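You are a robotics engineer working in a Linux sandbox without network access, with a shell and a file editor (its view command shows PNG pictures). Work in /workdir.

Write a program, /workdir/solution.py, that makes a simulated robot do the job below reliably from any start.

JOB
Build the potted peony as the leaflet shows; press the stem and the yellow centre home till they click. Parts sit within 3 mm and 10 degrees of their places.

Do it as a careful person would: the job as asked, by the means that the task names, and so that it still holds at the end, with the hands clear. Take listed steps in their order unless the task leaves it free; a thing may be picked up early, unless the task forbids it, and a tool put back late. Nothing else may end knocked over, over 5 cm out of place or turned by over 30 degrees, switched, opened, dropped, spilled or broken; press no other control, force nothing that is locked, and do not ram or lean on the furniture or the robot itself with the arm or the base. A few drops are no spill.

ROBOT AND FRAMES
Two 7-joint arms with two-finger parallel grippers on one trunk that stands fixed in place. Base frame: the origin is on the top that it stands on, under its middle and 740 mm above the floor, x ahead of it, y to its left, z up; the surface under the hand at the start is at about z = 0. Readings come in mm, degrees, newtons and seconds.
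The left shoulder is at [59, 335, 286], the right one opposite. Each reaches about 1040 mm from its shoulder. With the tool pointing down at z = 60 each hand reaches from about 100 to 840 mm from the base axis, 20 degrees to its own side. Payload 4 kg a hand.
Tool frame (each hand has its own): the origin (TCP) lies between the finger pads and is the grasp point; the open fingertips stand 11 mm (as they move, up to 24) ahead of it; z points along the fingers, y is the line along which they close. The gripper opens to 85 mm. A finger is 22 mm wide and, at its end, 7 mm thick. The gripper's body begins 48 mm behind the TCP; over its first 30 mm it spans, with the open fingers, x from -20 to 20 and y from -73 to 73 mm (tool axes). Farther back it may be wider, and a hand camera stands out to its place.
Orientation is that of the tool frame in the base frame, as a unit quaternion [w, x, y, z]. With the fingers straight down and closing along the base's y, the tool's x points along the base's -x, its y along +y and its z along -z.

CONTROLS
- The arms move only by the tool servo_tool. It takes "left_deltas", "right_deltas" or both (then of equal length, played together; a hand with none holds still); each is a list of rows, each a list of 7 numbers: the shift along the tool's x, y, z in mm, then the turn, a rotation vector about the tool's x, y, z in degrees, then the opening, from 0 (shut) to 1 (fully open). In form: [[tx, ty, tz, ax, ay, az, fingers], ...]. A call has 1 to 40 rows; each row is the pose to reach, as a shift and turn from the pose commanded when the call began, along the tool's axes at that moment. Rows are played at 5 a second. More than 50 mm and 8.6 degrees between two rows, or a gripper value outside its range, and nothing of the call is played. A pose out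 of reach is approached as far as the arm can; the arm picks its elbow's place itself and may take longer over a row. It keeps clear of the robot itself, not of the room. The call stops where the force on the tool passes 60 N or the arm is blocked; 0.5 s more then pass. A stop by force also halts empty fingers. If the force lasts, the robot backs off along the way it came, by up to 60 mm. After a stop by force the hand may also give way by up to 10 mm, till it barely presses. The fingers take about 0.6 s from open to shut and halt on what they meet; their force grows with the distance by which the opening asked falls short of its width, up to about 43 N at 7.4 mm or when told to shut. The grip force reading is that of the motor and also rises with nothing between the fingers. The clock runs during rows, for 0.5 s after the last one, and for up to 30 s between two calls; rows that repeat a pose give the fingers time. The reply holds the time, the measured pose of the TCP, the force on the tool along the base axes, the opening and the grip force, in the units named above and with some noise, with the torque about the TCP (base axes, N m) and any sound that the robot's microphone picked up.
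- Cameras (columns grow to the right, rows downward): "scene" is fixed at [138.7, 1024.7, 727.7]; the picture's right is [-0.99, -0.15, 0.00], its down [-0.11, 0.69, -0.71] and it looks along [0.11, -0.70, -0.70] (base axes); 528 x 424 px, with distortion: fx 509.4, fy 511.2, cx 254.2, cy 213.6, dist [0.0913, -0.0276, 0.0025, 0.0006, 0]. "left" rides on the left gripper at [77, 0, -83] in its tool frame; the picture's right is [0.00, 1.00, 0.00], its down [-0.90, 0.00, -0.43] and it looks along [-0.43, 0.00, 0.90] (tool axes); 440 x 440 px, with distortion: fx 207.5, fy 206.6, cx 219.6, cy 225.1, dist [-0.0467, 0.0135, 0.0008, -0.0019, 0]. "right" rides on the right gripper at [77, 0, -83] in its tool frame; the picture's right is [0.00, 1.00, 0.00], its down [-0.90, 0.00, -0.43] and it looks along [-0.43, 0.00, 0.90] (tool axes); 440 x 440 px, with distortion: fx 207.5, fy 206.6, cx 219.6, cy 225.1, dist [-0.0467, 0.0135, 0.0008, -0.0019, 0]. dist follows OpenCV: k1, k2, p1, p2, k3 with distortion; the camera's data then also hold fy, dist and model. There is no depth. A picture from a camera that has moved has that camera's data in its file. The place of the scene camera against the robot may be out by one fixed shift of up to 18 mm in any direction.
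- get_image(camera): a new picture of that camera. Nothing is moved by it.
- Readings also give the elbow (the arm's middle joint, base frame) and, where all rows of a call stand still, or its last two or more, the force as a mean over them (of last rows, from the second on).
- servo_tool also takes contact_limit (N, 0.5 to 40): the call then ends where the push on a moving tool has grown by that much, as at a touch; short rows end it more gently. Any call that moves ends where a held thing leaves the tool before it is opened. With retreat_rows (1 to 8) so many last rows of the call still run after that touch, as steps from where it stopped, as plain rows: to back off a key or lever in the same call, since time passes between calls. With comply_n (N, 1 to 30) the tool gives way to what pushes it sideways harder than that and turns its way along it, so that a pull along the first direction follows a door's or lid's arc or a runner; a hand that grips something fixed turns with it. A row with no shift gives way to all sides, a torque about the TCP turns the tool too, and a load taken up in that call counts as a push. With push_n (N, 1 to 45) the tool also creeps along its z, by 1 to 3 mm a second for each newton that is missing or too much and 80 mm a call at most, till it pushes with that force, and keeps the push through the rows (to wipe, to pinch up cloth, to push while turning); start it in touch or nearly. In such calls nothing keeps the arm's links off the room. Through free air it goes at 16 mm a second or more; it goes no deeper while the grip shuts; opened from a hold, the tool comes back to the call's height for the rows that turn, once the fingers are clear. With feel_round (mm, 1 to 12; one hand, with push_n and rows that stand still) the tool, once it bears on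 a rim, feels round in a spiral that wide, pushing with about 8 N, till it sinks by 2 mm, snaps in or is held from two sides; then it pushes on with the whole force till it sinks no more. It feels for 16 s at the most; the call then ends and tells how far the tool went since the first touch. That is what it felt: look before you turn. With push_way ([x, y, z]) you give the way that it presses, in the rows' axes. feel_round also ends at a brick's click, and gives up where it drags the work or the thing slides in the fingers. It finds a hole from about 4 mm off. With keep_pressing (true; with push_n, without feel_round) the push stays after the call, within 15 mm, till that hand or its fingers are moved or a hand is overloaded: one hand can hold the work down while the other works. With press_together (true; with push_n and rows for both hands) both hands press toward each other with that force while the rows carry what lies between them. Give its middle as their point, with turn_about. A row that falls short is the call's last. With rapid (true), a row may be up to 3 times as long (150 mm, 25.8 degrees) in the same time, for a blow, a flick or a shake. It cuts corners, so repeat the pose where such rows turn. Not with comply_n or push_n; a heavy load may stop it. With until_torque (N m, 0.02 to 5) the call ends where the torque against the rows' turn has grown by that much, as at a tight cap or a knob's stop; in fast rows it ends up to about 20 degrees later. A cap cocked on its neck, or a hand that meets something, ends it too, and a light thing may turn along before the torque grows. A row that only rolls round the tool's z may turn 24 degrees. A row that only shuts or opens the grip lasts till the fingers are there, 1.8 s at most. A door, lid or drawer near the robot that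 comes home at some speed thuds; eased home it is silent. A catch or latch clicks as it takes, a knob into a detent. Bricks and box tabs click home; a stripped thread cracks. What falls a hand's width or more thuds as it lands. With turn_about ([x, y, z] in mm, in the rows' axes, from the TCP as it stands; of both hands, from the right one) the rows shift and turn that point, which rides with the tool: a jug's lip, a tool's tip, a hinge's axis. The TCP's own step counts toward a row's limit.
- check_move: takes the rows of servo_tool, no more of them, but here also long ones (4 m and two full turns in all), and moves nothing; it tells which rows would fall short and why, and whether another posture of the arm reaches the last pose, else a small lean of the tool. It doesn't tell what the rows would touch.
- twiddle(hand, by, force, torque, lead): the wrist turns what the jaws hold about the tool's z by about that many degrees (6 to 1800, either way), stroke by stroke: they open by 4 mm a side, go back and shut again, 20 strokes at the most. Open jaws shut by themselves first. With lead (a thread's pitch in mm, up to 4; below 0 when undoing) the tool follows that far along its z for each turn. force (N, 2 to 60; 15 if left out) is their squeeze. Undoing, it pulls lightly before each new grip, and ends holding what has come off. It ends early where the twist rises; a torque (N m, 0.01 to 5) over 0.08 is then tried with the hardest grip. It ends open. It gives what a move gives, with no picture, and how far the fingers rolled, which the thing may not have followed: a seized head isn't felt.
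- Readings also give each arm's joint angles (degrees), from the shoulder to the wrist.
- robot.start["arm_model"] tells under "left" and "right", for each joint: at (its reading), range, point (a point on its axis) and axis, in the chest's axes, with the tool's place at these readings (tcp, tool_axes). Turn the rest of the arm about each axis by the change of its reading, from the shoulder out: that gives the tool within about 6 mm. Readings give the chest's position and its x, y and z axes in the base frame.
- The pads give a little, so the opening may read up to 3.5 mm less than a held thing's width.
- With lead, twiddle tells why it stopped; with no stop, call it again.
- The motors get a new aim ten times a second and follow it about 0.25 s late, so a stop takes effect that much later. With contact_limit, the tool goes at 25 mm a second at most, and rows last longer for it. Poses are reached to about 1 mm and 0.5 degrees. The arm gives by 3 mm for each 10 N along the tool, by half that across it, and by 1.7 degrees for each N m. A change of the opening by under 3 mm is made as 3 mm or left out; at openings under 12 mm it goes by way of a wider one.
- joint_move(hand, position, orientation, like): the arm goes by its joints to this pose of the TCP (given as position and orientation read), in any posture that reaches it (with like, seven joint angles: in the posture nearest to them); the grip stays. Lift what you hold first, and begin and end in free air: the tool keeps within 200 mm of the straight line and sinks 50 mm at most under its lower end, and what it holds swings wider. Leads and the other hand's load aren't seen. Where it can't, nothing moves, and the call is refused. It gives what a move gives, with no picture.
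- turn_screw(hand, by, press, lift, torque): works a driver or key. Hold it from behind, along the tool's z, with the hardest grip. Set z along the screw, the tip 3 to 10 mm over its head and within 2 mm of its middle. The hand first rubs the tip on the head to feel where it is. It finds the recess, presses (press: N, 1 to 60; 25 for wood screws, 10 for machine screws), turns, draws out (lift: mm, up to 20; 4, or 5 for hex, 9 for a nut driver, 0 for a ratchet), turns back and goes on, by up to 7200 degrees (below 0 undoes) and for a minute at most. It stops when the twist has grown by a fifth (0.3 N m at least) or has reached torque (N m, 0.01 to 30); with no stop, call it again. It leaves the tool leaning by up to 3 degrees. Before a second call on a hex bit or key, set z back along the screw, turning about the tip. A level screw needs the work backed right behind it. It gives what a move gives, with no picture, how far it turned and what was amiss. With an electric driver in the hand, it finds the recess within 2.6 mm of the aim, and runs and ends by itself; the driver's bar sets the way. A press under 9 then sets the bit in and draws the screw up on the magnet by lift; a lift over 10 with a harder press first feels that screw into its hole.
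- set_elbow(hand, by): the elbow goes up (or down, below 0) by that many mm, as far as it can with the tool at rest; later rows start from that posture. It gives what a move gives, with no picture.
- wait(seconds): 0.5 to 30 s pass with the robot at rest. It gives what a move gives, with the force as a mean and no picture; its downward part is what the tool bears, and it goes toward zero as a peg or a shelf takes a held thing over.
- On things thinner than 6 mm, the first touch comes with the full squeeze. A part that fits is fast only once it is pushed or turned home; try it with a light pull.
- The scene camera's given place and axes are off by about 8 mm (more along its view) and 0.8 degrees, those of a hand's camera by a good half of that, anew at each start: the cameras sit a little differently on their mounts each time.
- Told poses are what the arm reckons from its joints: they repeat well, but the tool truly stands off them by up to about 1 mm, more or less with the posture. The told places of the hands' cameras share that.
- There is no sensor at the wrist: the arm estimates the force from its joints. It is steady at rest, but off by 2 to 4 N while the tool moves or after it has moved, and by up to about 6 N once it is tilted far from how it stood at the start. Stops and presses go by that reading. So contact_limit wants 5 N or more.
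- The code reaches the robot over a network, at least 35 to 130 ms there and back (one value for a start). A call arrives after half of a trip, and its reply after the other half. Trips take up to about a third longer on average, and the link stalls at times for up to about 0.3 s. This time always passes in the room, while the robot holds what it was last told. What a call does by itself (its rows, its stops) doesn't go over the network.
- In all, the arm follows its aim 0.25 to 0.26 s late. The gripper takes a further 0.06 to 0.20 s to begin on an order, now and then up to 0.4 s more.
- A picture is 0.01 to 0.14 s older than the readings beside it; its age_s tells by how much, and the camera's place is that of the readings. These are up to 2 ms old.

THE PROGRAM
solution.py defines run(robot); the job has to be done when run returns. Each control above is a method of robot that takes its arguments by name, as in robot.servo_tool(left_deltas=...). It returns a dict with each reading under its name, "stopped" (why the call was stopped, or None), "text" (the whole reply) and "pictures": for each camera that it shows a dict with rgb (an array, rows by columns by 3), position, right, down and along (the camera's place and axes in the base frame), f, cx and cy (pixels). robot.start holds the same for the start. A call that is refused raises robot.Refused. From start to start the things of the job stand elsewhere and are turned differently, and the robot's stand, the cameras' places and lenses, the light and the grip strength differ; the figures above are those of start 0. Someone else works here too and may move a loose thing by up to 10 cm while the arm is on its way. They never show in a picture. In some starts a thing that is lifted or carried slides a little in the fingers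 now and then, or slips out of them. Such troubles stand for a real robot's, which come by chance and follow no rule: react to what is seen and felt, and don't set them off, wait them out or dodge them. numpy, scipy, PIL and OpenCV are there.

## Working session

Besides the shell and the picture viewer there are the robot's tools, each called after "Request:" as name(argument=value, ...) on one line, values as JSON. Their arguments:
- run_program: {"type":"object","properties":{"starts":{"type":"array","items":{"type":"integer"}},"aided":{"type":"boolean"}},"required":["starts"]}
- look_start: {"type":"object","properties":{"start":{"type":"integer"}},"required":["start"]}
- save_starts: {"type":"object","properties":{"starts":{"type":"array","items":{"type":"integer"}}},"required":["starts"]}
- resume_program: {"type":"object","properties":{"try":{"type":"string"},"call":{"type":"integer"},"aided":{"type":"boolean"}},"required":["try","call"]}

Start 0 reads:
t: 0.0
left_position: [354.4, 480.9, 358.4]
left_orientation: [0.0, 0.0, 1.0, 0.0]
left_wrist_force: [0.0, 0.0, 0.0]
left_torque: [0.0, 0.0, 0.0]
left_opening: 85.1
left_gripper_force: 0.1
left_joint angles: [-8.4, 2.1, 19.9, 95.0, -0.7, 83.0, -151.6]
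left_elbow: [76.9, 338.2, 705.9]
right_position: [376.3, 1.2, 341.6]
right_orientation: [0.0, 0.0, 1.0, 0.0]
right_wrist_force: [0.0, 0.0, 0.0]
right_torque: [0.0, 0.0, 0.0]
right_opening: 85.1
right_gripper_force: 0.0
right_joint angles: [46.6, 20.1, 0.7, 75.3, -0.2, 84.6, 134.1]
right_elbow: [162.9, -228.0, 680.9]
chest position: [0.0, -0.1, 285.8]
chest axes: [[1.0, 0.0, 0.0], [0.0, 1.0, 0.0], [0.0, 0.0, 1.0]]
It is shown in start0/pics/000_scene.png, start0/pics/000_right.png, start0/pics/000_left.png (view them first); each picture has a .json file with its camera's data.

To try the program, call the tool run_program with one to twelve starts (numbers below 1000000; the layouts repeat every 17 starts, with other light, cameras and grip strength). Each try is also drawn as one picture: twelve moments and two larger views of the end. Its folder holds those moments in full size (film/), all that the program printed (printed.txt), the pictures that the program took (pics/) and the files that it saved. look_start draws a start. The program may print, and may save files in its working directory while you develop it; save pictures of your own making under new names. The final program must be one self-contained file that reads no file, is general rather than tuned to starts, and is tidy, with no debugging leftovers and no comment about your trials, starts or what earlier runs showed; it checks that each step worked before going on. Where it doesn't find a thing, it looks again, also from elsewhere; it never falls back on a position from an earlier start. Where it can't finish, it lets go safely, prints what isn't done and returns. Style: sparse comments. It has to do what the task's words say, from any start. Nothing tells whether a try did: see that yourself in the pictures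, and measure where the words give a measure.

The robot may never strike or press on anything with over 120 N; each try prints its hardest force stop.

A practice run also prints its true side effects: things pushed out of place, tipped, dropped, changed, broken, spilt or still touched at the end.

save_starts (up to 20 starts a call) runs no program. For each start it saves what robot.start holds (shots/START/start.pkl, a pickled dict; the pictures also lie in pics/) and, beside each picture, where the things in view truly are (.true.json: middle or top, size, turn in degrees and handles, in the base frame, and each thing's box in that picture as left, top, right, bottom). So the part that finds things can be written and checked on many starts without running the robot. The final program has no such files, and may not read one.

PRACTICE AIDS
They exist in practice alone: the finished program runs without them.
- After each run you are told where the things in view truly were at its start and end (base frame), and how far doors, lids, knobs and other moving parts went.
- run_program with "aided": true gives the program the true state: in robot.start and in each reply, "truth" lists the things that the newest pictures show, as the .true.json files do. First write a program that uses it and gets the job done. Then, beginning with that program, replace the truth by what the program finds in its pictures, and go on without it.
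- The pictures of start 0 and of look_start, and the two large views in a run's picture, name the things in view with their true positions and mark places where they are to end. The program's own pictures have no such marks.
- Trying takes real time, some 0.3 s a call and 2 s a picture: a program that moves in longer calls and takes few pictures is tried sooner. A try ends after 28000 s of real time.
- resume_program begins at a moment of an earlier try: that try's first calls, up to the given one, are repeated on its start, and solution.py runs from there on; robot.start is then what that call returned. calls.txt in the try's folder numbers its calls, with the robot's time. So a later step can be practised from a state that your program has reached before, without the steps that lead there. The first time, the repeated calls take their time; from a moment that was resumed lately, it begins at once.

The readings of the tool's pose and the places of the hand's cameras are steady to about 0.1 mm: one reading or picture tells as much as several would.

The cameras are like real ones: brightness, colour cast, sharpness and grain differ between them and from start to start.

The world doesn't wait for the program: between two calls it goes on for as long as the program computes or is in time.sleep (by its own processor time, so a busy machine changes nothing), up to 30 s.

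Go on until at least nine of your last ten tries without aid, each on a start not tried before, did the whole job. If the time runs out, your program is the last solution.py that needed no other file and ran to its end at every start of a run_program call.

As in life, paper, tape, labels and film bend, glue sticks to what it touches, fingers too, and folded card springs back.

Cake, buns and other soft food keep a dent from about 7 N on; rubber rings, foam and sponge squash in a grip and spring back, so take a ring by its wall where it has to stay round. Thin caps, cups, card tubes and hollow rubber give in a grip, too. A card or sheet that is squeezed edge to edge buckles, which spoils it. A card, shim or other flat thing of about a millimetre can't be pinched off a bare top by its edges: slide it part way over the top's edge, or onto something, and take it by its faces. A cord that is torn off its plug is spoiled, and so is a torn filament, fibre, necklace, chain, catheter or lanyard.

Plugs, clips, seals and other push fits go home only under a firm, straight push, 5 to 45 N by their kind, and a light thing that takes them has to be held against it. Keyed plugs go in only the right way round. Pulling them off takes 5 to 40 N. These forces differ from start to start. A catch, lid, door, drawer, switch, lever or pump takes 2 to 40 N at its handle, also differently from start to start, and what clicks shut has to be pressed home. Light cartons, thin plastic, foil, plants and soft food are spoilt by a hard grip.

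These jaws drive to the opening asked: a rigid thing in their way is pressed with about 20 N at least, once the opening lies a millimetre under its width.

```bash
cd /workdir; ls -laR . | head -50; cat start0/pics/*.json
```

```text
.:
total 16
drwxr-xr-x  4 agent agent 4096 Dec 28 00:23 .
drwxr-xr-x 22 root  root  4096 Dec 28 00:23 ..
drwxr-xr-x  2 agent agent 4096 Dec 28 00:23 pics
drwxr-xr-x  3 agent agent 4096 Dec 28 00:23 start0

./pics:
total 8
drwxr-xr-x 2 agent agent 4096 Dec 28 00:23 .
drwxr-xr-x 4 agent agent 4096 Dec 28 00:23 ..

./start0:
total 12
drwxr-xr-x 3 agent agent 4096 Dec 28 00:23 .
drwxr-xr-x 4 agent agent 4096 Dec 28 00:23 ..
drwxr-xr-x 2 agent agent 4096 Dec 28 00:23 pics

./start0/pics:
total 932
drwxr-xr-x 2 agent agent   4096 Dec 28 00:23 .
drwxr-xr-x 3 agent agent   4096 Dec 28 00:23 ..
-rw-r--r-- 1 agent agent    271 Jan  1  1970 000_left.json
-rw-r--r-- 1 agent agent 322445 Jan  1  1970 000_left.png
-rw-r--r-- 1 agent agent    271 Jan  1  1970 000_right.json
-rw-r--r-- 1 agent agent 255935 Jan  1  1970 000_right.png
-rw-r--r-- 1 agent agent    274 Jan  1  1970 000_scene.json
-rw-r--r-- 1 agent agent 350931 Jan  1  1970 000_scene.png
{"position": [278.2, 481.0, 440.9], "right": [0.0004, 1.0, -0.0001], "down": [0.9033, -0.0004, 0.429], "along": [0.429, -0.0003, -0.9033], "f": 207.5, "cx": 219.6, "cy": 225.1, "fy": 206.6, "dist": [-0.0467, 0.0135, 0.0008, -0.0019, 0], "model": "radial", "age_s": 0.033}{"position": [299.3, 0.9, 425.8], "right": [-0.0003, 1.0, -0.0002], "down": [0.9033, 0.0004, 0.4289], "along": [0.4289, -0.0002, -0.9033], "f": 207.5, "cx": 219.6, "cy": 225.1, "fy": 206.6, "dist": [-0.0467, 0.0135, 0.0008, -0.0019, 0], "model": "radial", "age_s": 0.027}{"position": [138.7, 1024.7, 727.7], "right": [-0.9882, -0.1531, 0.0], "down":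 [-0.1074, 0.6935, -0.7124], "along": [0.1091, -0.704, -0.7018], "f": 509.4, "cx": 254.2, "cy": 213.6, "fy": 511.2, "dist": [0.0913, -0.0276, 0.0025, 0.0006, 0], "model": "radial", "age_s": 0.053}
```

View /workdir/start0/pics/000_scene.png

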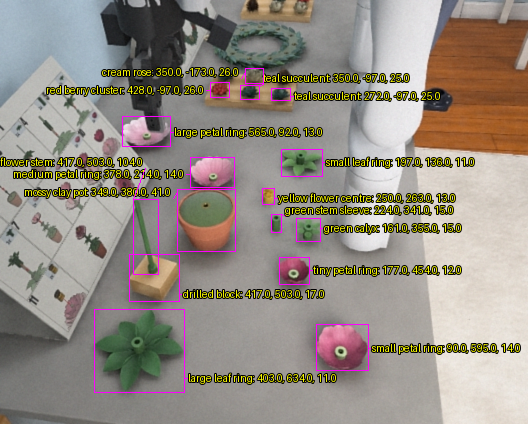

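View /workdir/start0/pics/000_right.png

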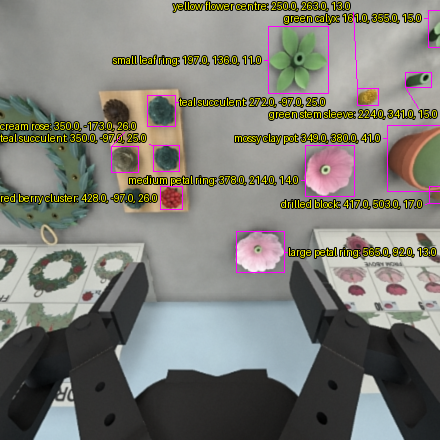

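View /workdir/start0/pics/000_left.png

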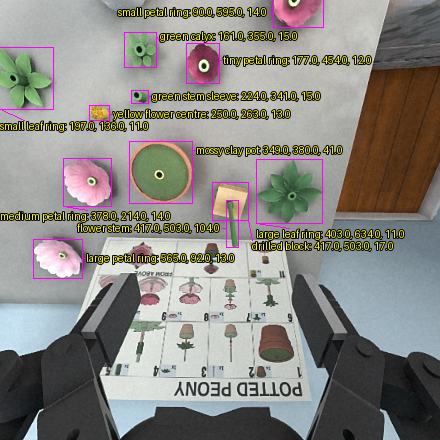

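Request:
save_starts(starts=[0,1,2,3,4,5,6,7,8,9,10,11,12,13,14,15,16])

```text
shots/0: start.pkl, pics/000_scene.true.json, pics/000_right.true.json, pics/000_left.true.json
shots/1: start.pkl, pics/000_scene.true.json, pics/000_right.true.json, pics/000_left.true.json
shots/2: start.pkl, pics/000_scene.true.json, pics/000_right.true.json, pics/000_left.true.json
shots/3: start.pkl, pics/000_scene.true.json, pics/000_right.true.json, pics/000_left.true.json
shots/4: start.pkl, pics/000_scene.true.json, pics/000_right.true.json, pics/000_left.true.json
shots/5: start.pkl, pics/000_scene.true.json, pics/000_right.true.json, pics/000_left.true.json
shots/6: start.pkl, pics/000_scene.true.json, pics/000_right.true.json, pics/000_left.true.json
shots/7: start.pkl, pics/000_scene.true.json, pics/000_right.true.json, pics/000_left.true.json
shots/8: start.pkl, pics/000_scene.true.json, pics/000_right.true.json, pics/000_left.true.json
shots/9: start.pkl, pics/000_scene.true.json, pics/000_right.true.json, pics/000_left.true.json
shots/10: start.pkl, pics/000_scene.true.json, pics/000_right.true.json, pics/000_left.true.json
shots/11: start.pkl, pics/000_scene.true.json, pics/000_right.true.json, pics/000_left.true.json
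shots/12: start.pkl, pics/000_scene.true.json, pics/000_right.true.json, pics/000_left.true.json
shots/13: start.pkl, pics/000_scene.true.json, pics/000_right.true.json, pics/000_left.true.json
shots/14: start.pkl, pics/000_scene.true.json, pics/000_right.true.json, pics/000_left.true.json
shots/15: start.pkl, pics/000_scene.true.json, pics/000_right.true.json, pics/000_left.true.json
shots/16: start.pkl, pics/000_scene.true.json, pics/000_right.true.json, pics/000_left.true.json
```

```bash
cd /workdir; ls -R shots | head -40; cat shots/0/pics/*scene.true.json; nproc; free -g; python3 -c "import cv2, scipy, numpy; print(cv2.__version__, scipy.__version__, numpy.__version__)"; pip list 2>/dev/null
```

```text
shots:
0
1
10
11
12
13
14
15
16
2
3
4
5
6
7
8
9

shots/0:
pics
start.pkl

shots/0/pics:
000_left.json
000_left.png
000_left.true.json
000_right.json
000_right.png
000_right.true.json
000_scene.json
000_scene.png
000_scene.true.json

shots/1:
pics
start.pkl

shots/1/pics:
000_left.json
{"time_s": 0.0, "things": [{"name": "mossy clay pot", "centre": [349.0, 380.0, 41.0], "size": [110.0, 110.0, 82.0], "yaw": -93.0, "tilt": 0, "foot_top_z": [0.0, 82.0], "box": [177, 189, 235, 251]}, {"name": "large leaf ring", "centre": [403.0, 634.0, 11.0], "size": [144.0, 144.0, 22.0], "yaw": -87.0, "tilt": 0, "foot_top_z": [0.0, 22.0], "box": [94, 309, 184, 392]}, {"name": "green stem sleeve", "centre": [224.0, 341.0, 15.0], "size": [17.0, 17.0, 30.0], "yaw": 153.0, "tilt": 0, "foot_top_z": [0.0, 30.0], "box": [271, 214, 281, 232]}, {"name": "small leaf ring", "centre": [197.0, 136.0, 11.0], "size": [99.0, 92.0, 22.0], "yaw": 89.0, "tilt": 0, "foot_top_z": [0.0, 22.0], "box": [281, 149, 322, 176]}, {"name": "green calyx", "centre": [161.0, 355.0, 15.0], "size": [52.0, 45.0, 30.0],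 "yaw": 33.0, "tilt": 0, "foot_top_z": [0.0, 30.0], "box": [296, 218, 320, 241]}, {"name": "large petal ring", "centre": [565.0, 92.0, 13.0], "size": [111.0, 113.0, 26.0], "yaw": 142.0, "tilt": 0, "foot_top_z": [0.0, 26.0], "box": [122, 116, 170, 146]}, {"name": "medium petal ring", "centre": [378.0, 214.0, 14.0], "size": [97.0, 91.0, 28.0], "yaw": -3.0, "tilt": 0, "foot_top_z": [0.0, 28.0], "box": [190, 157, 234, 187]}, {"name": "small petal ring", "centre": [90.0, 595.0, 14.0], "size": [78.0, 73.0, 28.0], "yaw": -110.0, "tilt": 0, "foot_top_z": [0.0, 28.0], "box": [316, 324, 368, 370]}, {"name": "tiny petal ring", "centre": [177.0, 454.0, 12.0], "size": [53.0, 54.0, 24.0], "yaw": -169.0, "tilt": 0, "foot_top_z": [0.0, 24.0], "box": [279, 257, 309, 284]}, {"name": "flower stem", "centre": [417.0, 503.0, 104.0], "size": [16.0, 16.0, 195.0], "yaw": -103.0, "tilt": 0, "foot_top_z": [6.0, 201.0], "box": [133, 199, 158, 274]}, {"name": "yellow flower centre", "centre": [250.0, 263.0, 13.0], "size": [24.0, 24.0, 26.0], "yaw": 38.0, "tilt": 0, "foot_top_z": [0.0, 27.0], "box": [262, 188, 274, 204]}, {"name": "teal succulent", "centre": [350.0, -97.0, 25.0], "size": [50.0, 50.0, 41.0], "yaw": -16.0, "tilt": 0, "foot_top_z": [4.0, 45.0], "box": [240, 85, 259, 99]}, {"name": "red berry cluster", "centre": [428.0, -97.0, 26.0], "size": [49.0, 49.0, 44.0], "yaw": 58.0, "tilt": 0, "foot_top_z": [4.0, 48.0], "box": [210, 82, 229, 97]}, {"name": "teal succulent", "centre": [272.0, -97.0, 25.0], "size": [50.0, 50.0, 41.0], "yaw": -90.0, "tilt": 0, "foot_top_z": [4.0, 45.0], "box": [271, 88, 290, 100]}, {"name": "drilled block", "centre": [417.0, 503.0, 17.0], "size": [60.0, 60.0, 34.0], "yaw": -103.0, "tilt": 0, "foot_top_z": [0.0, 34.0], "box": [129, 254, 179, 301]}, {"name": "cream rose",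 "centre": [350.0, -173.0, 26.0], "size": [49.0, 49.0, 45.0], "yaw": 21.0, "tilt": 0, "foot_top_z": [4.0, 49.0], "box": [245, 68, 263, 83]}]}2
               total        used        free      shared  buff/cache   available
Mem:               3           0           3           0           0           3
Swap:              0           0           0
4.12.0 1.16.1 2.3.5
```

```bash
cd /workdir; cat > dump.py <<'E'
import json,glob
for s in range(17):
    d={}
    for c in ['scene','left','right']:
        for t in json.load(open(f'shots/{s}/pics/000_{c}.true.json'))['things']:
            d.setdefault((t['name'],tuple(t['centre'])),[t,''])[1]+=c[0]
    print('start',s)
    for k,(t,c) in sorted(d.items()):
        print('   %-22s %s %s yaw %s tilt %s %s %s'%(t['name'],t['centre'],t['size'],t['yaw'],t['tilt'],c,{a:b for a,b in t.items() if a not in('name','centre','size','yaw','tilt','box','foot_top_z')}))
E
python3 dump.py | head -150; python3 -c "
import pickle
d=pickle.load(open('shots/0/start.pkl','rb'))
for k,v in d.items():
    if k!='pictures': print(k,v)
print({k:list(v.keys()) for k,v in d['pictures'].items()})
"
```

```text
start 0
   cream rose             [350.0, -173.0, 26.0] [49.0, 49.0, 45.0] yaw 21.0 tilt 0 slr {}
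   drilled block          [417.0, 503.0, 17.0] [60.0, 60.0, 34.0] yaw -103.0 tilt 0 slr {}
   flower stem            [417.0, 503.0, 104.0] [16.0, 16.0, 195.0] yaw -103.0 tilt 0 slr {}
   green calyx            [161.0, 355.0, 15.0] [52.0, 45.0, 30.0] yaw 33.0 tilt 0 slr {}
   green stem sleeve      [224.0, 341.0, 15.0] [17.0, 17.0, 30.0] yaw 153.0 tilt 0 slr {}
   large leaf ring        [403.0, 634.0, 11.0] [144.0, 144.0, 22.0] yaw -87.0 tilt 0 slr {}
   large petal ring       [565.0, 92.0, 13.0] [111.0, 113.0, 26.0] yaw 142.0 tilt 0 slr {}
   medium petal ring      [378.0, 214.0, 14.0] [97.0, 91.0, 28.0] yaw -3.0 tilt 0 slr {}
   mossy clay pot         [349.0, 380.0, 41.0] [110.0, 110.0, 82.0] yaw -93.0 tilt 0 slr {}
   red berry cluster      [428.0, -97.0, 26.0] [49.0, 49.0, 44.0] yaw 58.0 tilt 0 slr {}
   small leaf ring        [197.0, 136.0, 11.0] [99.0, 92.0, 22.0] yaw 89.0 tilt 0 slr {}
   small petal ring       [90.0, 595.0, 14.0] [78.0, 73.0, 28.0] yaw -110.0 tilt 0 slr {}
   teal succulent         [272.0, -97.0, 25.0] [50.0, 50.0, 41.0] yaw -90.0 tilt 0 slr {}
   teal succulent         [350.0, -97.0, 25.0] [50.0, 50.0, 41.0] yaw -16.0 tilt 0 slr {}
   tiny petal ring        [177.0, 454.0, 12.0] [53.0, 54.0, 24.0] yaw -169.0 tilt 0 slr {}
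   yellow flower centre   [250.0, 263.0, 13.0] [24.0, 24.0, 26.0] yaw 38.0 tilt 0 slr {}
start 1
   drilled block          [309.0, 369.0, 17.0] [60.0, 60.0, 34.0] yaw -81.0 tilt 0 slr {}
   flower stem            [309.0, 369.0, 104.0] [16.0, 16.0, 195.0] yaw -81.0 tilt 0 slr {}
   green calyx            [434.0, 394.0, 15.0] [52.0, 45.0, 30.0] yaw -175.0 tilt 0 slr {}
   green stem sleeve      [460.0, 226.0, 15.0] [17.0, 17.0, 30.0] yaw 14.0 tilt 0 slr {}
   large leaf ring        [486.0, 529.0, 11.0] [144.0, 144.0, 22.0] yaw 82.0 tilt 0 slr {}
   large petal ring       [395.0, -60.0, 13.0] [111.0, 113.0, 26.0] yaw 109.0 tilt 0 slr {}
   medium petal ring      [223.0, 22.0, 14.0] [97.0, 91.0, 28.0] yaw 160.0 tilt 0 slr {}
   mossy clay pot         [342.0, 220.0, 41.0] [110.0, 110.0, 82.0] yaw -91.0 tilt 0 slr {}
   peony leaflet          [594.0, 220.0, 133.0] [420.0, 193.0, 265.0] yaw -90.0 tilt 0 slr {}
   red berry cluster      [378.0, -247.0, 26.0] [49.0, 49.0, 44.0] yaw 58.0 tilt 0 slr {}
   small leaf ring        [227.0, -122.0, 11.0] [99.0, 92.0, 22.0] yaw -103.0 tilt 0 slr {}
   small petal ring       [323.0, 466.0, 14.0] [78.0, 73.0, 28.0] yaw -84.0 tilt 0 slr {}
   teal succulent         [222.0, -247.0, 25.0] [50.0, 50.0, 41.0] yaw -90.0 tilt 0 slr {}
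   teal succulent         [300.0, -247.0, 25.0] [50.0, 50.0, 41.0] yaw -16.0 tilt 0 slr {}
   tiny petal ring        [95.0, 180.0, 12.0] [53.0, 54.0, 24.0] yaw 117.0 tilt 0 slr {}
   yellow flower centre   [435.0, 295.0, 13.0] [24.0, 24.0, 26.0] yaw -74.0 tilt 0 slr {}
start 2
   cream rose             [350.0, -173.0, 26.0] [49.0, 49.0, 45.0] yaw 21.0 tilt 0 slr {}
   drilled board          [350.0, -135.0, 9.0] [136.0, 224.0, 18.0] yaw -90.0 tilt 0 slr {}
   flower stem            [268.0, 521.0, 104.0] [16.0, 16.0, 195.0] yaw -106.0 tilt 0 slr {}
   green calyx            [256.0, 278.0, 15.0] [52.0, 45.0, 30.0] yaw -12.0 tilt 0 slr {}
   green stem sleeve      [584.0, 110.0, 15.0] [17.0, 17.0, 30.0] yaw -154.0 tilt 0 slr {}
   large leaf ring        [322.0, 660.0, 11.0] [144.0, 144.0, 22.0] yaw 90.0 tilt 0 slr {}
   large petal ring       [466.0, 242.0, 13.0] [111.0, 113.0, 26.0] yaw 1.0 tilt 0 slr {}
   medium petal ring      [477.0, 369.0, 14.0] [97.0, 91.0, 28.0] yaw 4.0 tilt 0 slr {}
   mossy clay pot         [345.0, 384.0, 41.0] [110.0, 110.0, 82.0] yaw -97.0 tilt 0 slr {}
   red berry cluster      [428.0, -97.0, 26.0] [49.0, 49.0, 44.0] yaw 58.0 tilt 0 slr {}
   small leaf ring        [255.0, 25.0, 11.0] [99.0, 92.0, 22.0] yaw 119.0 tilt 0 slr {}
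   small petal ring       [159.0, 432.0, 14.0] [78.0, 73.0, 28.0] yaw 91.0 tilt 0 slr {}
   teal succulent         [272.0, -97.0, 25.0] [50.0, 50.0, 41.0] yaw -90.0 tilt 0 slr {}
   teal succulent         [350.0, -97.0, 25.0] [50.0, 50.0, 41.0] yaw -16.0 tilt 0 slr {}
   tiny petal ring        [157.0, 569.0, 12.0] [53.0, 54.0, 24.0] yaw -50.0 tilt 0 slr {}
   yellow flower centre   [131.0, 238.0, 13.0] [24.0, 24.0, 26.0] yaw -87.0 tilt 0 slr {}
start 3
   cream rose             [350.0, -173.0, 26.0] [49.0, 49.0, 45.0] yaw 21.0 tilt 0 slr {}
   drilled block          [382.0, 491.0, 17.0] [60.0, 60.0, 34.0] yaw -112.0 tilt 0 slr {}
   flower stem            [382.0, 491.0, 104.0] [16.0, 16.0, 195.0] yaw -112.0 tilt 0 slr {}
   green calyx            [299.0, 621.0, 15.0] [52.0, 45.0, 30.0] yaw -33.0 tilt 0 slr {}
   green stem sleeve      [479.0, 343.0, 15.0] [17.0, 17.0, 30.0] yaw 44.0 tilt 0 slr {}
   large leaf ring        [421.0, 630.0, 11.0] [144.0, 144.0, 22.0] yaw -89.0 tilt 0 slr {}
   large petal ring       [504.0, 48.0, 13.0] [111.0, 113.0, 26.0] yaw -11.0 tilt 0 slr {}
   medium petal ring      [377.0, 214.0, 14.0] [97.0, 91.0, 28.0] yaw 59.0 tilt 0 slr {}
   mossy clay pot         [330.0, 380.0, 41.0] [110.0, 110.0, 82.0] yaw -92.0 tilt 0 slr {}
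   red berry cluster      [428.0, -97.0, 26.0] [49.0, 49.0, 44.0] yaw 58.0 tilt 0 slr {}
   small leaf ring        [158.0, 90.0, 11.0] [99.0, 92.0, 22.0] yaw 114.0 tilt 0 slr {}
   small petal ring       [210.0, 463.0, 14.0] [78.0, 73.0, 28.0] yaw 102.0 tilt 0 slr {}
   teal succulent         [272.0, -97.0, 25.0] [50.0, 50.0, 41.0] yaw -90.0 tilt 0 slr {}
   teal succulent         [350.0, -97.0, 25.0] [50.0, 50.0, 41.0] yaw -16.0 tilt 0 slr {}
   tiny petal ring        [209.0, 346.0, 12.0] [53.0, 54.0, 24.0] yaw 59.0 tilt 0 slr {}
   yellow flower centre   [119.0, 272.0, 13.0] [24.0, 24.0, 26.0] yaw -15.0 tilt 0 slr {}
start 4
   drilled block          [498.0, 398.0, 17.0] [60.0, 60.0, 34.0] yaw -83.0 tilt 0 slr {}
   flower stem            [498.0, 398.0, 104.0] [16.0, 16.0, 195.0] yaw -83.0 tilt 0 slr {}
   green calyx            [294.0, 493.0, 15.0] [52.0, 45.0, 30.0] yaw 81.0 tilt 0 slr {}
   green stem sleeve      [193.0, 484.0, 15.0] [17.0, 17.0, 30.0] yaw -36.0 tilt 0 slr {}
   large leaf ring        [441.0, 616.0, 11.0] [144.0, 144.0, 22.0] yaw -173.0 tilt 0 slr {}
   large petal ring       [526.0, 66.0, 13.0] [111.0, 113.0, 26.0] yaw 77.0 tilt 0 slr {}
   medium petal ring      [280.0, 372.0, 14.0] [97.0, 91.0, 28.0] yaw 51.0 tilt 0 slr {}
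   mossy clay pot         [340.0, 199.0, 41.0] [110.0, 110.0, 82.0] yaw -91.0 tilt 0 slr {}
   peony leaflet          [644.0, 370.0, 133.0] [420.0, 193.0, 265.0] yaw -90.0 tilt 0 slr {}
   red berry cluster      [428.0, -97.0, 26.0] [49.0, 49.0, 44.0] yaw 58.0 tilt 0 slr {}
   small leaf ring        [183.0, 56.0, 11.0] [99.0, 92.0, 22.0] yaw 73.0 tilt 0 slr {}
   small petal ring       [280.0, 612.0, 14.0] [78.0, 73.0, 28.0] yaw -50.0 tilt 0 slr {}
   teal succulent         [272.0, -97.0, 25.0] [50.0, 50.0, 41.0] yaw -90.0 tilt 0 slr {}
   teal succulent         [350.0, -97.0, 25.0] [50.0, 50.0, 41.0] yaw -16.0 tilt 0 slr {}
   tiny petal ring        [162.0, 602.0, 12.0] [53.0, 54.0, 24.0] yaw 25.0 tilt 0 slr {}
   yellow flower centre   [399.0, 403.0, 13.0] [24.0, 24.0, 26.0] yaw 3.0 tilt 0 slr {}
start 5
   drilled block          [406.0, 307.0, 17.0] [60.0, 60.0, 34.0] yaw -77.0 tilt 0 slr {}
   flower stem            [406.0, 307.0, 104.0] [16.0, 16.0, 195.0] yaw -77.0 tilt 0 slr {}
   green calyx            [284.0, 350.0, 15.0] [52.0, 45.0, 30.0] yaw -98.0 tilt 0 slr {}
   green stem sleeve      [420.0, -114.0, 15.0] [17.0, 17.0, 30.0] yaw 75.0 tilt 0 slr {}
   large leaf ring        [425.0, 470.0, 11.0] [144.0, 144.0, 22.0] yaw -89.0 tilt 0 slr {}
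   large petal ring       [448.0, 44.0, 13.0] [111.0, 113.0, 26.0] yaw -112.0 tilt 0 slr {}
   medium petal ring      [215.0, 125.0, 14.0] [97.0, 91.0, 28.0] yaw 51.0 tilt 0 slr {}
   mossy clay pot         [427.0, 192.0, 41.0] [110.0, 110.0, 82.0] yaw -177.0 tilt 0 slr {}
   peony leaflet          [641.0, 260.0, 133.0] [420.0, 193.0, 265.0] yaw -88.0 tilt 0 slr {}
   red berry cluster      [428.0, -197.0, 26.0] [49.0, 49.0, 44.0] yaw 58.0 tilt 0 slr {}
   small leaf ring        [292.0, -30.0, 11.0] [99.0, 92.0, 22.0] yaw -48.0 tilt 0 slr {}
   small petal ring       [231.0, 480.0, 14.0] [78.0, 73.0, 28.0] yaw 173.0 tilt 0 slr {}
   teal succulent         [272.0, -197.0, 25.0] [50.0, 50.0, 41.0] yaw -90.0 tilt 0 slr {}
   teal succulent         [350.0, -197.0, 25.0] [50.0, 50.0, 41.0] yaw -16.0 tilt 0 slr {}
   tiny petal ring        [287.0, 237.0, 12.0] [53.0, 54.0, 24.0] yaw 176.0 tilt 0 slr {}
   yellow flower centre   [482.0, 326.0, 13.0] [24.0, 24.0, 26.0] yaw 112.0 tilt 0 slr {}
start 6
   cream rose             [350.0, -173.0, 26.0] [49.0, 49.0, 45.0] yaw 21.0 tilt 0 slr {}
   flower stem            [418.0, 508.0, 104.0] [16.0, 16.0, 195.0] yaw -89.0 tilt 0 slr {}
   green calyx            [202.0, 392.0, 15.0] [52.0, 45.0, 30.0] yaw -88.0 tilt 0 slr {}
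   green stem sleeve      [212.0, 461.0, 15.0] [17.0, 17.0, 30.0] yaw 49.0 tilt 0 slr {}
   large leaf ring        [383.0, 641.0, 11.0] [144.0, 144.0, 22.0] yaw -175.0 tilt 0 slr {}
   large petal ring       [451.0, 63.0, 13.0] [111.0, 113.0, 26.0] yaw -174.0 tilt 0 slr {}
   medium petal ring      [272.0, 247.0, 14.0] [97.0, 91.0, 28.0] yaw 45.0 tilt 0 slr {}
   mossy clay pot         [444.0, 305.0, 41.0] [110.0, 110.0, 82.0] yaw -33.0 tilt 0 slr {}
   red berry cluster      [428.0, -97.0, 26.0] [49.0, 49.0, 44.0] yaw 58.0 tilt 0 slr {}
   small leaf ring        [183.0, 15.0, 11.0] [99.0, 92.0, 22.0] yaw -16.0 tilt 0 slr {}
   small petal ring       [171.0, 559.0, 14.0] [78.0, 73.0, 28.0] yaw 153.0 tilt 0 slr {}
   teal succulent         [272.0, -97.0, 25.0] [50.0, 50.0, 41.0] yaw -90.0 tilt 0 slr {}
   teal succulent         [350.0, -97.0, 25.0] [50.0, 50.0, 41.0] yaw -16.0 tilt 0 slr {}
   teal succulent         [428.0, -173.0, 25.0] [50.0, 50.0, 41.0] yaw 95.0 tilt 0 slr {}
   tiny petal ring        [286.0, 432.0, 12.0] [53.0, 54.0, 24.0] yaw -174.0 tilt 0 slr {}
   yellow flower centre   [126.0, 657.0, 13.0] [24.0, 24.0, 26.0] yaw -119.0 tilt 0 slr {}
start 7
   drilled block          [261.0, 273.0, 17.0] [60.0, 60.0, 34.0] yaw -126.0 tilt 0 slr {}
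   flower stem            [261.0, 273.0, 104.0] [16.0, 16.0, 195.0] yaw -126.0 tilt 0 slr {}
   green calyx            [307.0, 453.0, 15.0] [52.0, 45.0, 30.0] yaw -179.0 tilt 0 slr {}
   green stem sleeve      [481.0, 12.0, 15.0] [17.0, 17.0, 30.0] yaw 64.0 tilt 0 slr {}
   large leaf ring        [431.0, 386.0, 11.0] [144.0, 144.0, 22.0] yaw -98.0 tilt 0 slr {}
   large petal ring       [434.0, -89.0, 13.0] [111.0, 113.0, 26.0] yaw 177.0 tilt 0 slr {}
   medium petal ring      [295.0, -47.0, 14.0] [97.0, 91.0, 28.0] yaw -6.0 tilt 0 slr {}
   mossy clay pot         [451.0, 118.0, 41.0] [110.0, 110.0, 82.0] yaw -128.0 tilt 0 slr {}
   peony leaflet          [648.0, 124.0, 133.0] [420.0, 193.0, 265.0] yaw -90.0 tilt 0 slr {}
   small leaf ring        [118.0, -202.0, 11.0] [99.0, 92.0, 22.0] yaw -75.0 tilt 0 slr {}
   small petal ring       [125.0, 89.0, 14.0] [78.0, 73.0, 28.0] yaw -176.0 tilt 0 slr {}
   tiny petal ring        [240.0, 119.0, 12.0] [53.0, 54.0, 24.0] yaw -77.0 tilt 0 slr {}
   yellow flower centre   [52.0, 171.0, 13.0] [24.0, 24.0, 26.0] yaw -83.0 tilt 0 slr {}
start 8
   cream rose             [350.0, -173.0, 26.0] [49.0, 49.0, 45.0] yaw 21.0 tilt 0 slr {}
   drilled block          [383.0, 504.0, 17.0] [60.0, 60.0, 34.0] yaw -104.0 tilt 0 slr {}
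   flower stem            [383.0, 504.0, 104.0] [16.0, 16.0, 195.0] yaw -104.0 tilt 0 slr {}
   green calyx            [263.0, 480.0, 15.0] [52.0, 45.0, 30.0] yaw -170.0 tilt 0 slr {}
   green stem sleeve      [239.0, 424.0, 15.0] [17.0, 17.0, 30.0] yaw 80.0 tilt 0 slr {}
   large leaf ring        [380.0, 650.0, 11.0] [144.0, 144.0, 22.0] yaw 80.0 tilt 0 slr {}
   large petal ring       [445.0, 126.0, 13.0] [111.0, 113.0, 26.0] yaw 0.0 tilt 0 slr {}
   medium petal ring      [283.0, 237.0, 14.0] [97.0, 91.0, 28.0] yaw -2.0 tilt 0 slr {}
   mossy clay pot         [377.0, 377.0, 41.0] [110.0, 110.0, 82.0] yaw -105.0 tilt 0 slr {}
   red berry cluster      [428.0, -97.0, 26.0] [49.0, 49.0, 44.0] yaw 58.0 tilt 0 slr {}
   small leaf ring        [150.0, 123.0, 11.0] [99.0, 92.0, 22.0] yaw -161.0 tilt 0 slr {}
   small petal ring       [154.0, 659.0, 14.0] [78.0, 73.0, 28.0] yaw -73.0 tilt 0 slr {}
   teal succulent         [272.0, -97.0, 25.0] [50.0, 50.0, 41.0] yaw -90.0 tilt 0 slr {}
   teal succulent         [350.0, -97.0, 25.0] [50.0, 50.0, 41.0] yaw -16.0 tilt 0 slr {}
   tiny petal ring        [397.0, 239.0, 12.0] [53.0, 54.0, 24.0] yaw 100.0 tilt 0 slr {}
   yellow flower centre   [478.0, 257.0, 13.0] [24.0, 24.0, 26.0] yaw 102.0 tilt 0 slr {}
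stopped None
text t: 0.0
left_position: [354.4, 480.9, 358.4]
left_orientation: [0.0, 0.0, 1.0, 0.0]
left_wrist_force: [0.0, 0.0, 0.0]
left_torque: [0.0, 0.0, 0.0]
left_opening: 85.1
left_gripper_force: 0.1
left_joint angles: [-8.4, 2.1, 19.9, 95.0, -0.7, 83.0, -151.6]
left_elbow: [76.9, 338.2, 705.9]
right_position: [376.3, 1.2, 341.6]
right_orientation: [0.0, 0.0, 1.0, 0.0]
right_wrist_force: [0.0, 0.0, 0.0]
right_torque: [0.0, 0.0, 0.0]
right_opening: 85.1
right_gripper_force: 0.0
right_joint angles: [46.6, 20.1, 0.7, 75.3, -0.2, 84.6, 134.1]
right_elbow: [162.9, -228.0, 680.9]
chest position: [0.0, -0.1, 285.8]
chest axes: [[1.0, 0.0, 0.0], [0.0, 1.0, 0.0], [0.0, 0.0, 1.0]]
t 0.0
left_position [354.4, 480.9, 358.4]
left_orientation [0.0, 0.0, 1.0, 0.0]
left_wrist_force [0.0, 0.0, 0.0]
left_torque [0.0, 0.0, 0.0]
left_opening 85.1
left_gripper_force 0.1
left_joint angles [-8.4, 2.1, 19.9, 95.0, -0.7, 83.0, -151.6]
left_elbow [76.9, 338.2, 705.9]
right_position [376.3, 1.2, 341.6]
right_orientation [0.0, 0.0, 1.0, 0.0]
right_wrist_force [0.0, 0.0, 0.0]
right_torque [0.0, 0.0, 0.0]
right_opening 85.1
right_gripper_force 0.0
right_joint angles [46.6, 20.1, 0.7, 75.3, -0.2, 84.6, 134.1]
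right_elbow [162.9, -228.0, 680.9]
chest position [0.0, -0.1, 285.8]
chest axes [[1.0, 0.0, 0.0], [0.0, 1.0, 0.0], [0.0, 0.0, 1.0]]
arm_model {'left': {'at': [-8.44, 2.13, 19.89, 94.98, -0.72, 83.01, -151.58], 'range': [[-175.0, 175.0], [-126.0, 126.0], [-175.0, 175.0], [2.0, 145.0], [-175.0, 175.0], [-117.0, 117.0], [-175.0, 175.0]], 'point': [[60.0, 330.0, -128.3], [59.2, 335.3, 0.0], [66.0, 342.8, 210.3], [76.7, 338.3, 420.4], [261.7, 431.1, 395.0], [354.3, 481.0, 382.2], [354.4, 480.9, 214.7]], 'axis': [[0.0, 0.0, -1.0], [-0.1468, 0.9892, 0.0], [0.0367, 0.0054, 0.9993], [-0.4744, 0.8802, 0.0126], [0.873, 0.4723, -0.1215], [-0.4758, 0.8796, 0.0001], [0.0001, 0.0001, -1.0]], 'slides': [False, False, False, False, False, False, False], 'tcp': [354.4, 480.9, 72.7], 'tool_axes': [[-1.0, 0.0002, -0.0001], [0.0002, 1.0, 0.0001], [0.0001, 0.0001, -1.0]]}, 'right': {'at': [46.64, 20.13, 0.72, 75.27, -0.25, 84.6, 134.08], 'range': [[-175.0, 175.0], [-126.0, 126.0], [-175.0, 175.0], [2.0, 145.0], [-175.0, 175.0], [-117.0, 117.0], [-175.0, 175.0]], 'point': [[60.0, -330.0, -128.3], [63.9, -333.7, 0.0], [118.2, -285.4, 197.6], [163.4, -228.4, 395.1], [303.1, -74.8, 375.5], [376.3, 1.1, 365.5], [376.2, 1.2, 198.0]], 'axis': [[0.0, 0.0, 1.0], [-0.7271, 0.6865, 0.0], [-0.2362, -0.2502, -0.9389], [-0.7189, 0.6951, -0.0043], [-0.6923, -0.7155, 0.094], [-0.7187, 0.6954, -0.0001], [-0.0002, -0.0001, 1.0]], 'slides': [False, False, False, False, False, False, False], 'tcp': [376.2, 1.3, 56.0], 'tool_axes': [[-1.0, -0.0004, -0.0002], [-0.0004, 1.0, 0.0001], [0.0002, 0.0001, -1.0]]}}
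{'scene': ['position', 'right', 'down', 'along', 'f', 'cx', 'cy', 'fy', 'dist', 'model', 'age_s', 'rgb'], 'right': ['position', 'right', 'down', 'along', 'f', 'cx', 'cy', 'fy', 'dist', 'model', 'age_s', 'rgb'], 'left': ['position', 'right', 'down', 'along', 'f', 'cx', 'cy', 'fy', 'dist', 'model', 'age_s', 'rgb']}
```

```bash
cd /workdir; mkdir -p v; python3 -c "
import cv2,numpy as np
ims=[cv2.imread(f'shots/{s}/pics/000_scene.png') for s in range(17)]
print([i.shape for i in ims])
ims=[cv2.resize(i,(528,424)) for i in ims]
cv2.imwrite('v/a.png',np.vstack([np.hstack(ims[r*3:r*3+3]) for r in range(3)]))
ims.append(ims[0]*0)
cv2.imwrite('v/b.png',np.vstack([np.hstack(ims[9+r*3:9+r*3+3]) for r in range(3)]))
"
```

```text
[(424, 528, 3), (424, 528, 3), (424, 528, 3), (424, 528, 3), (424, 528, 3), (424, 528, 3), (424, 528, 3), (424, 528, 3), (424, 528, 3), (424, 528, 3), (424, 528, 3), (424, 528, 3), (424, 528, 3), (424, 528, 3), (424, 528, 3), (424, 528, 3), (424, 528, 3)]
```

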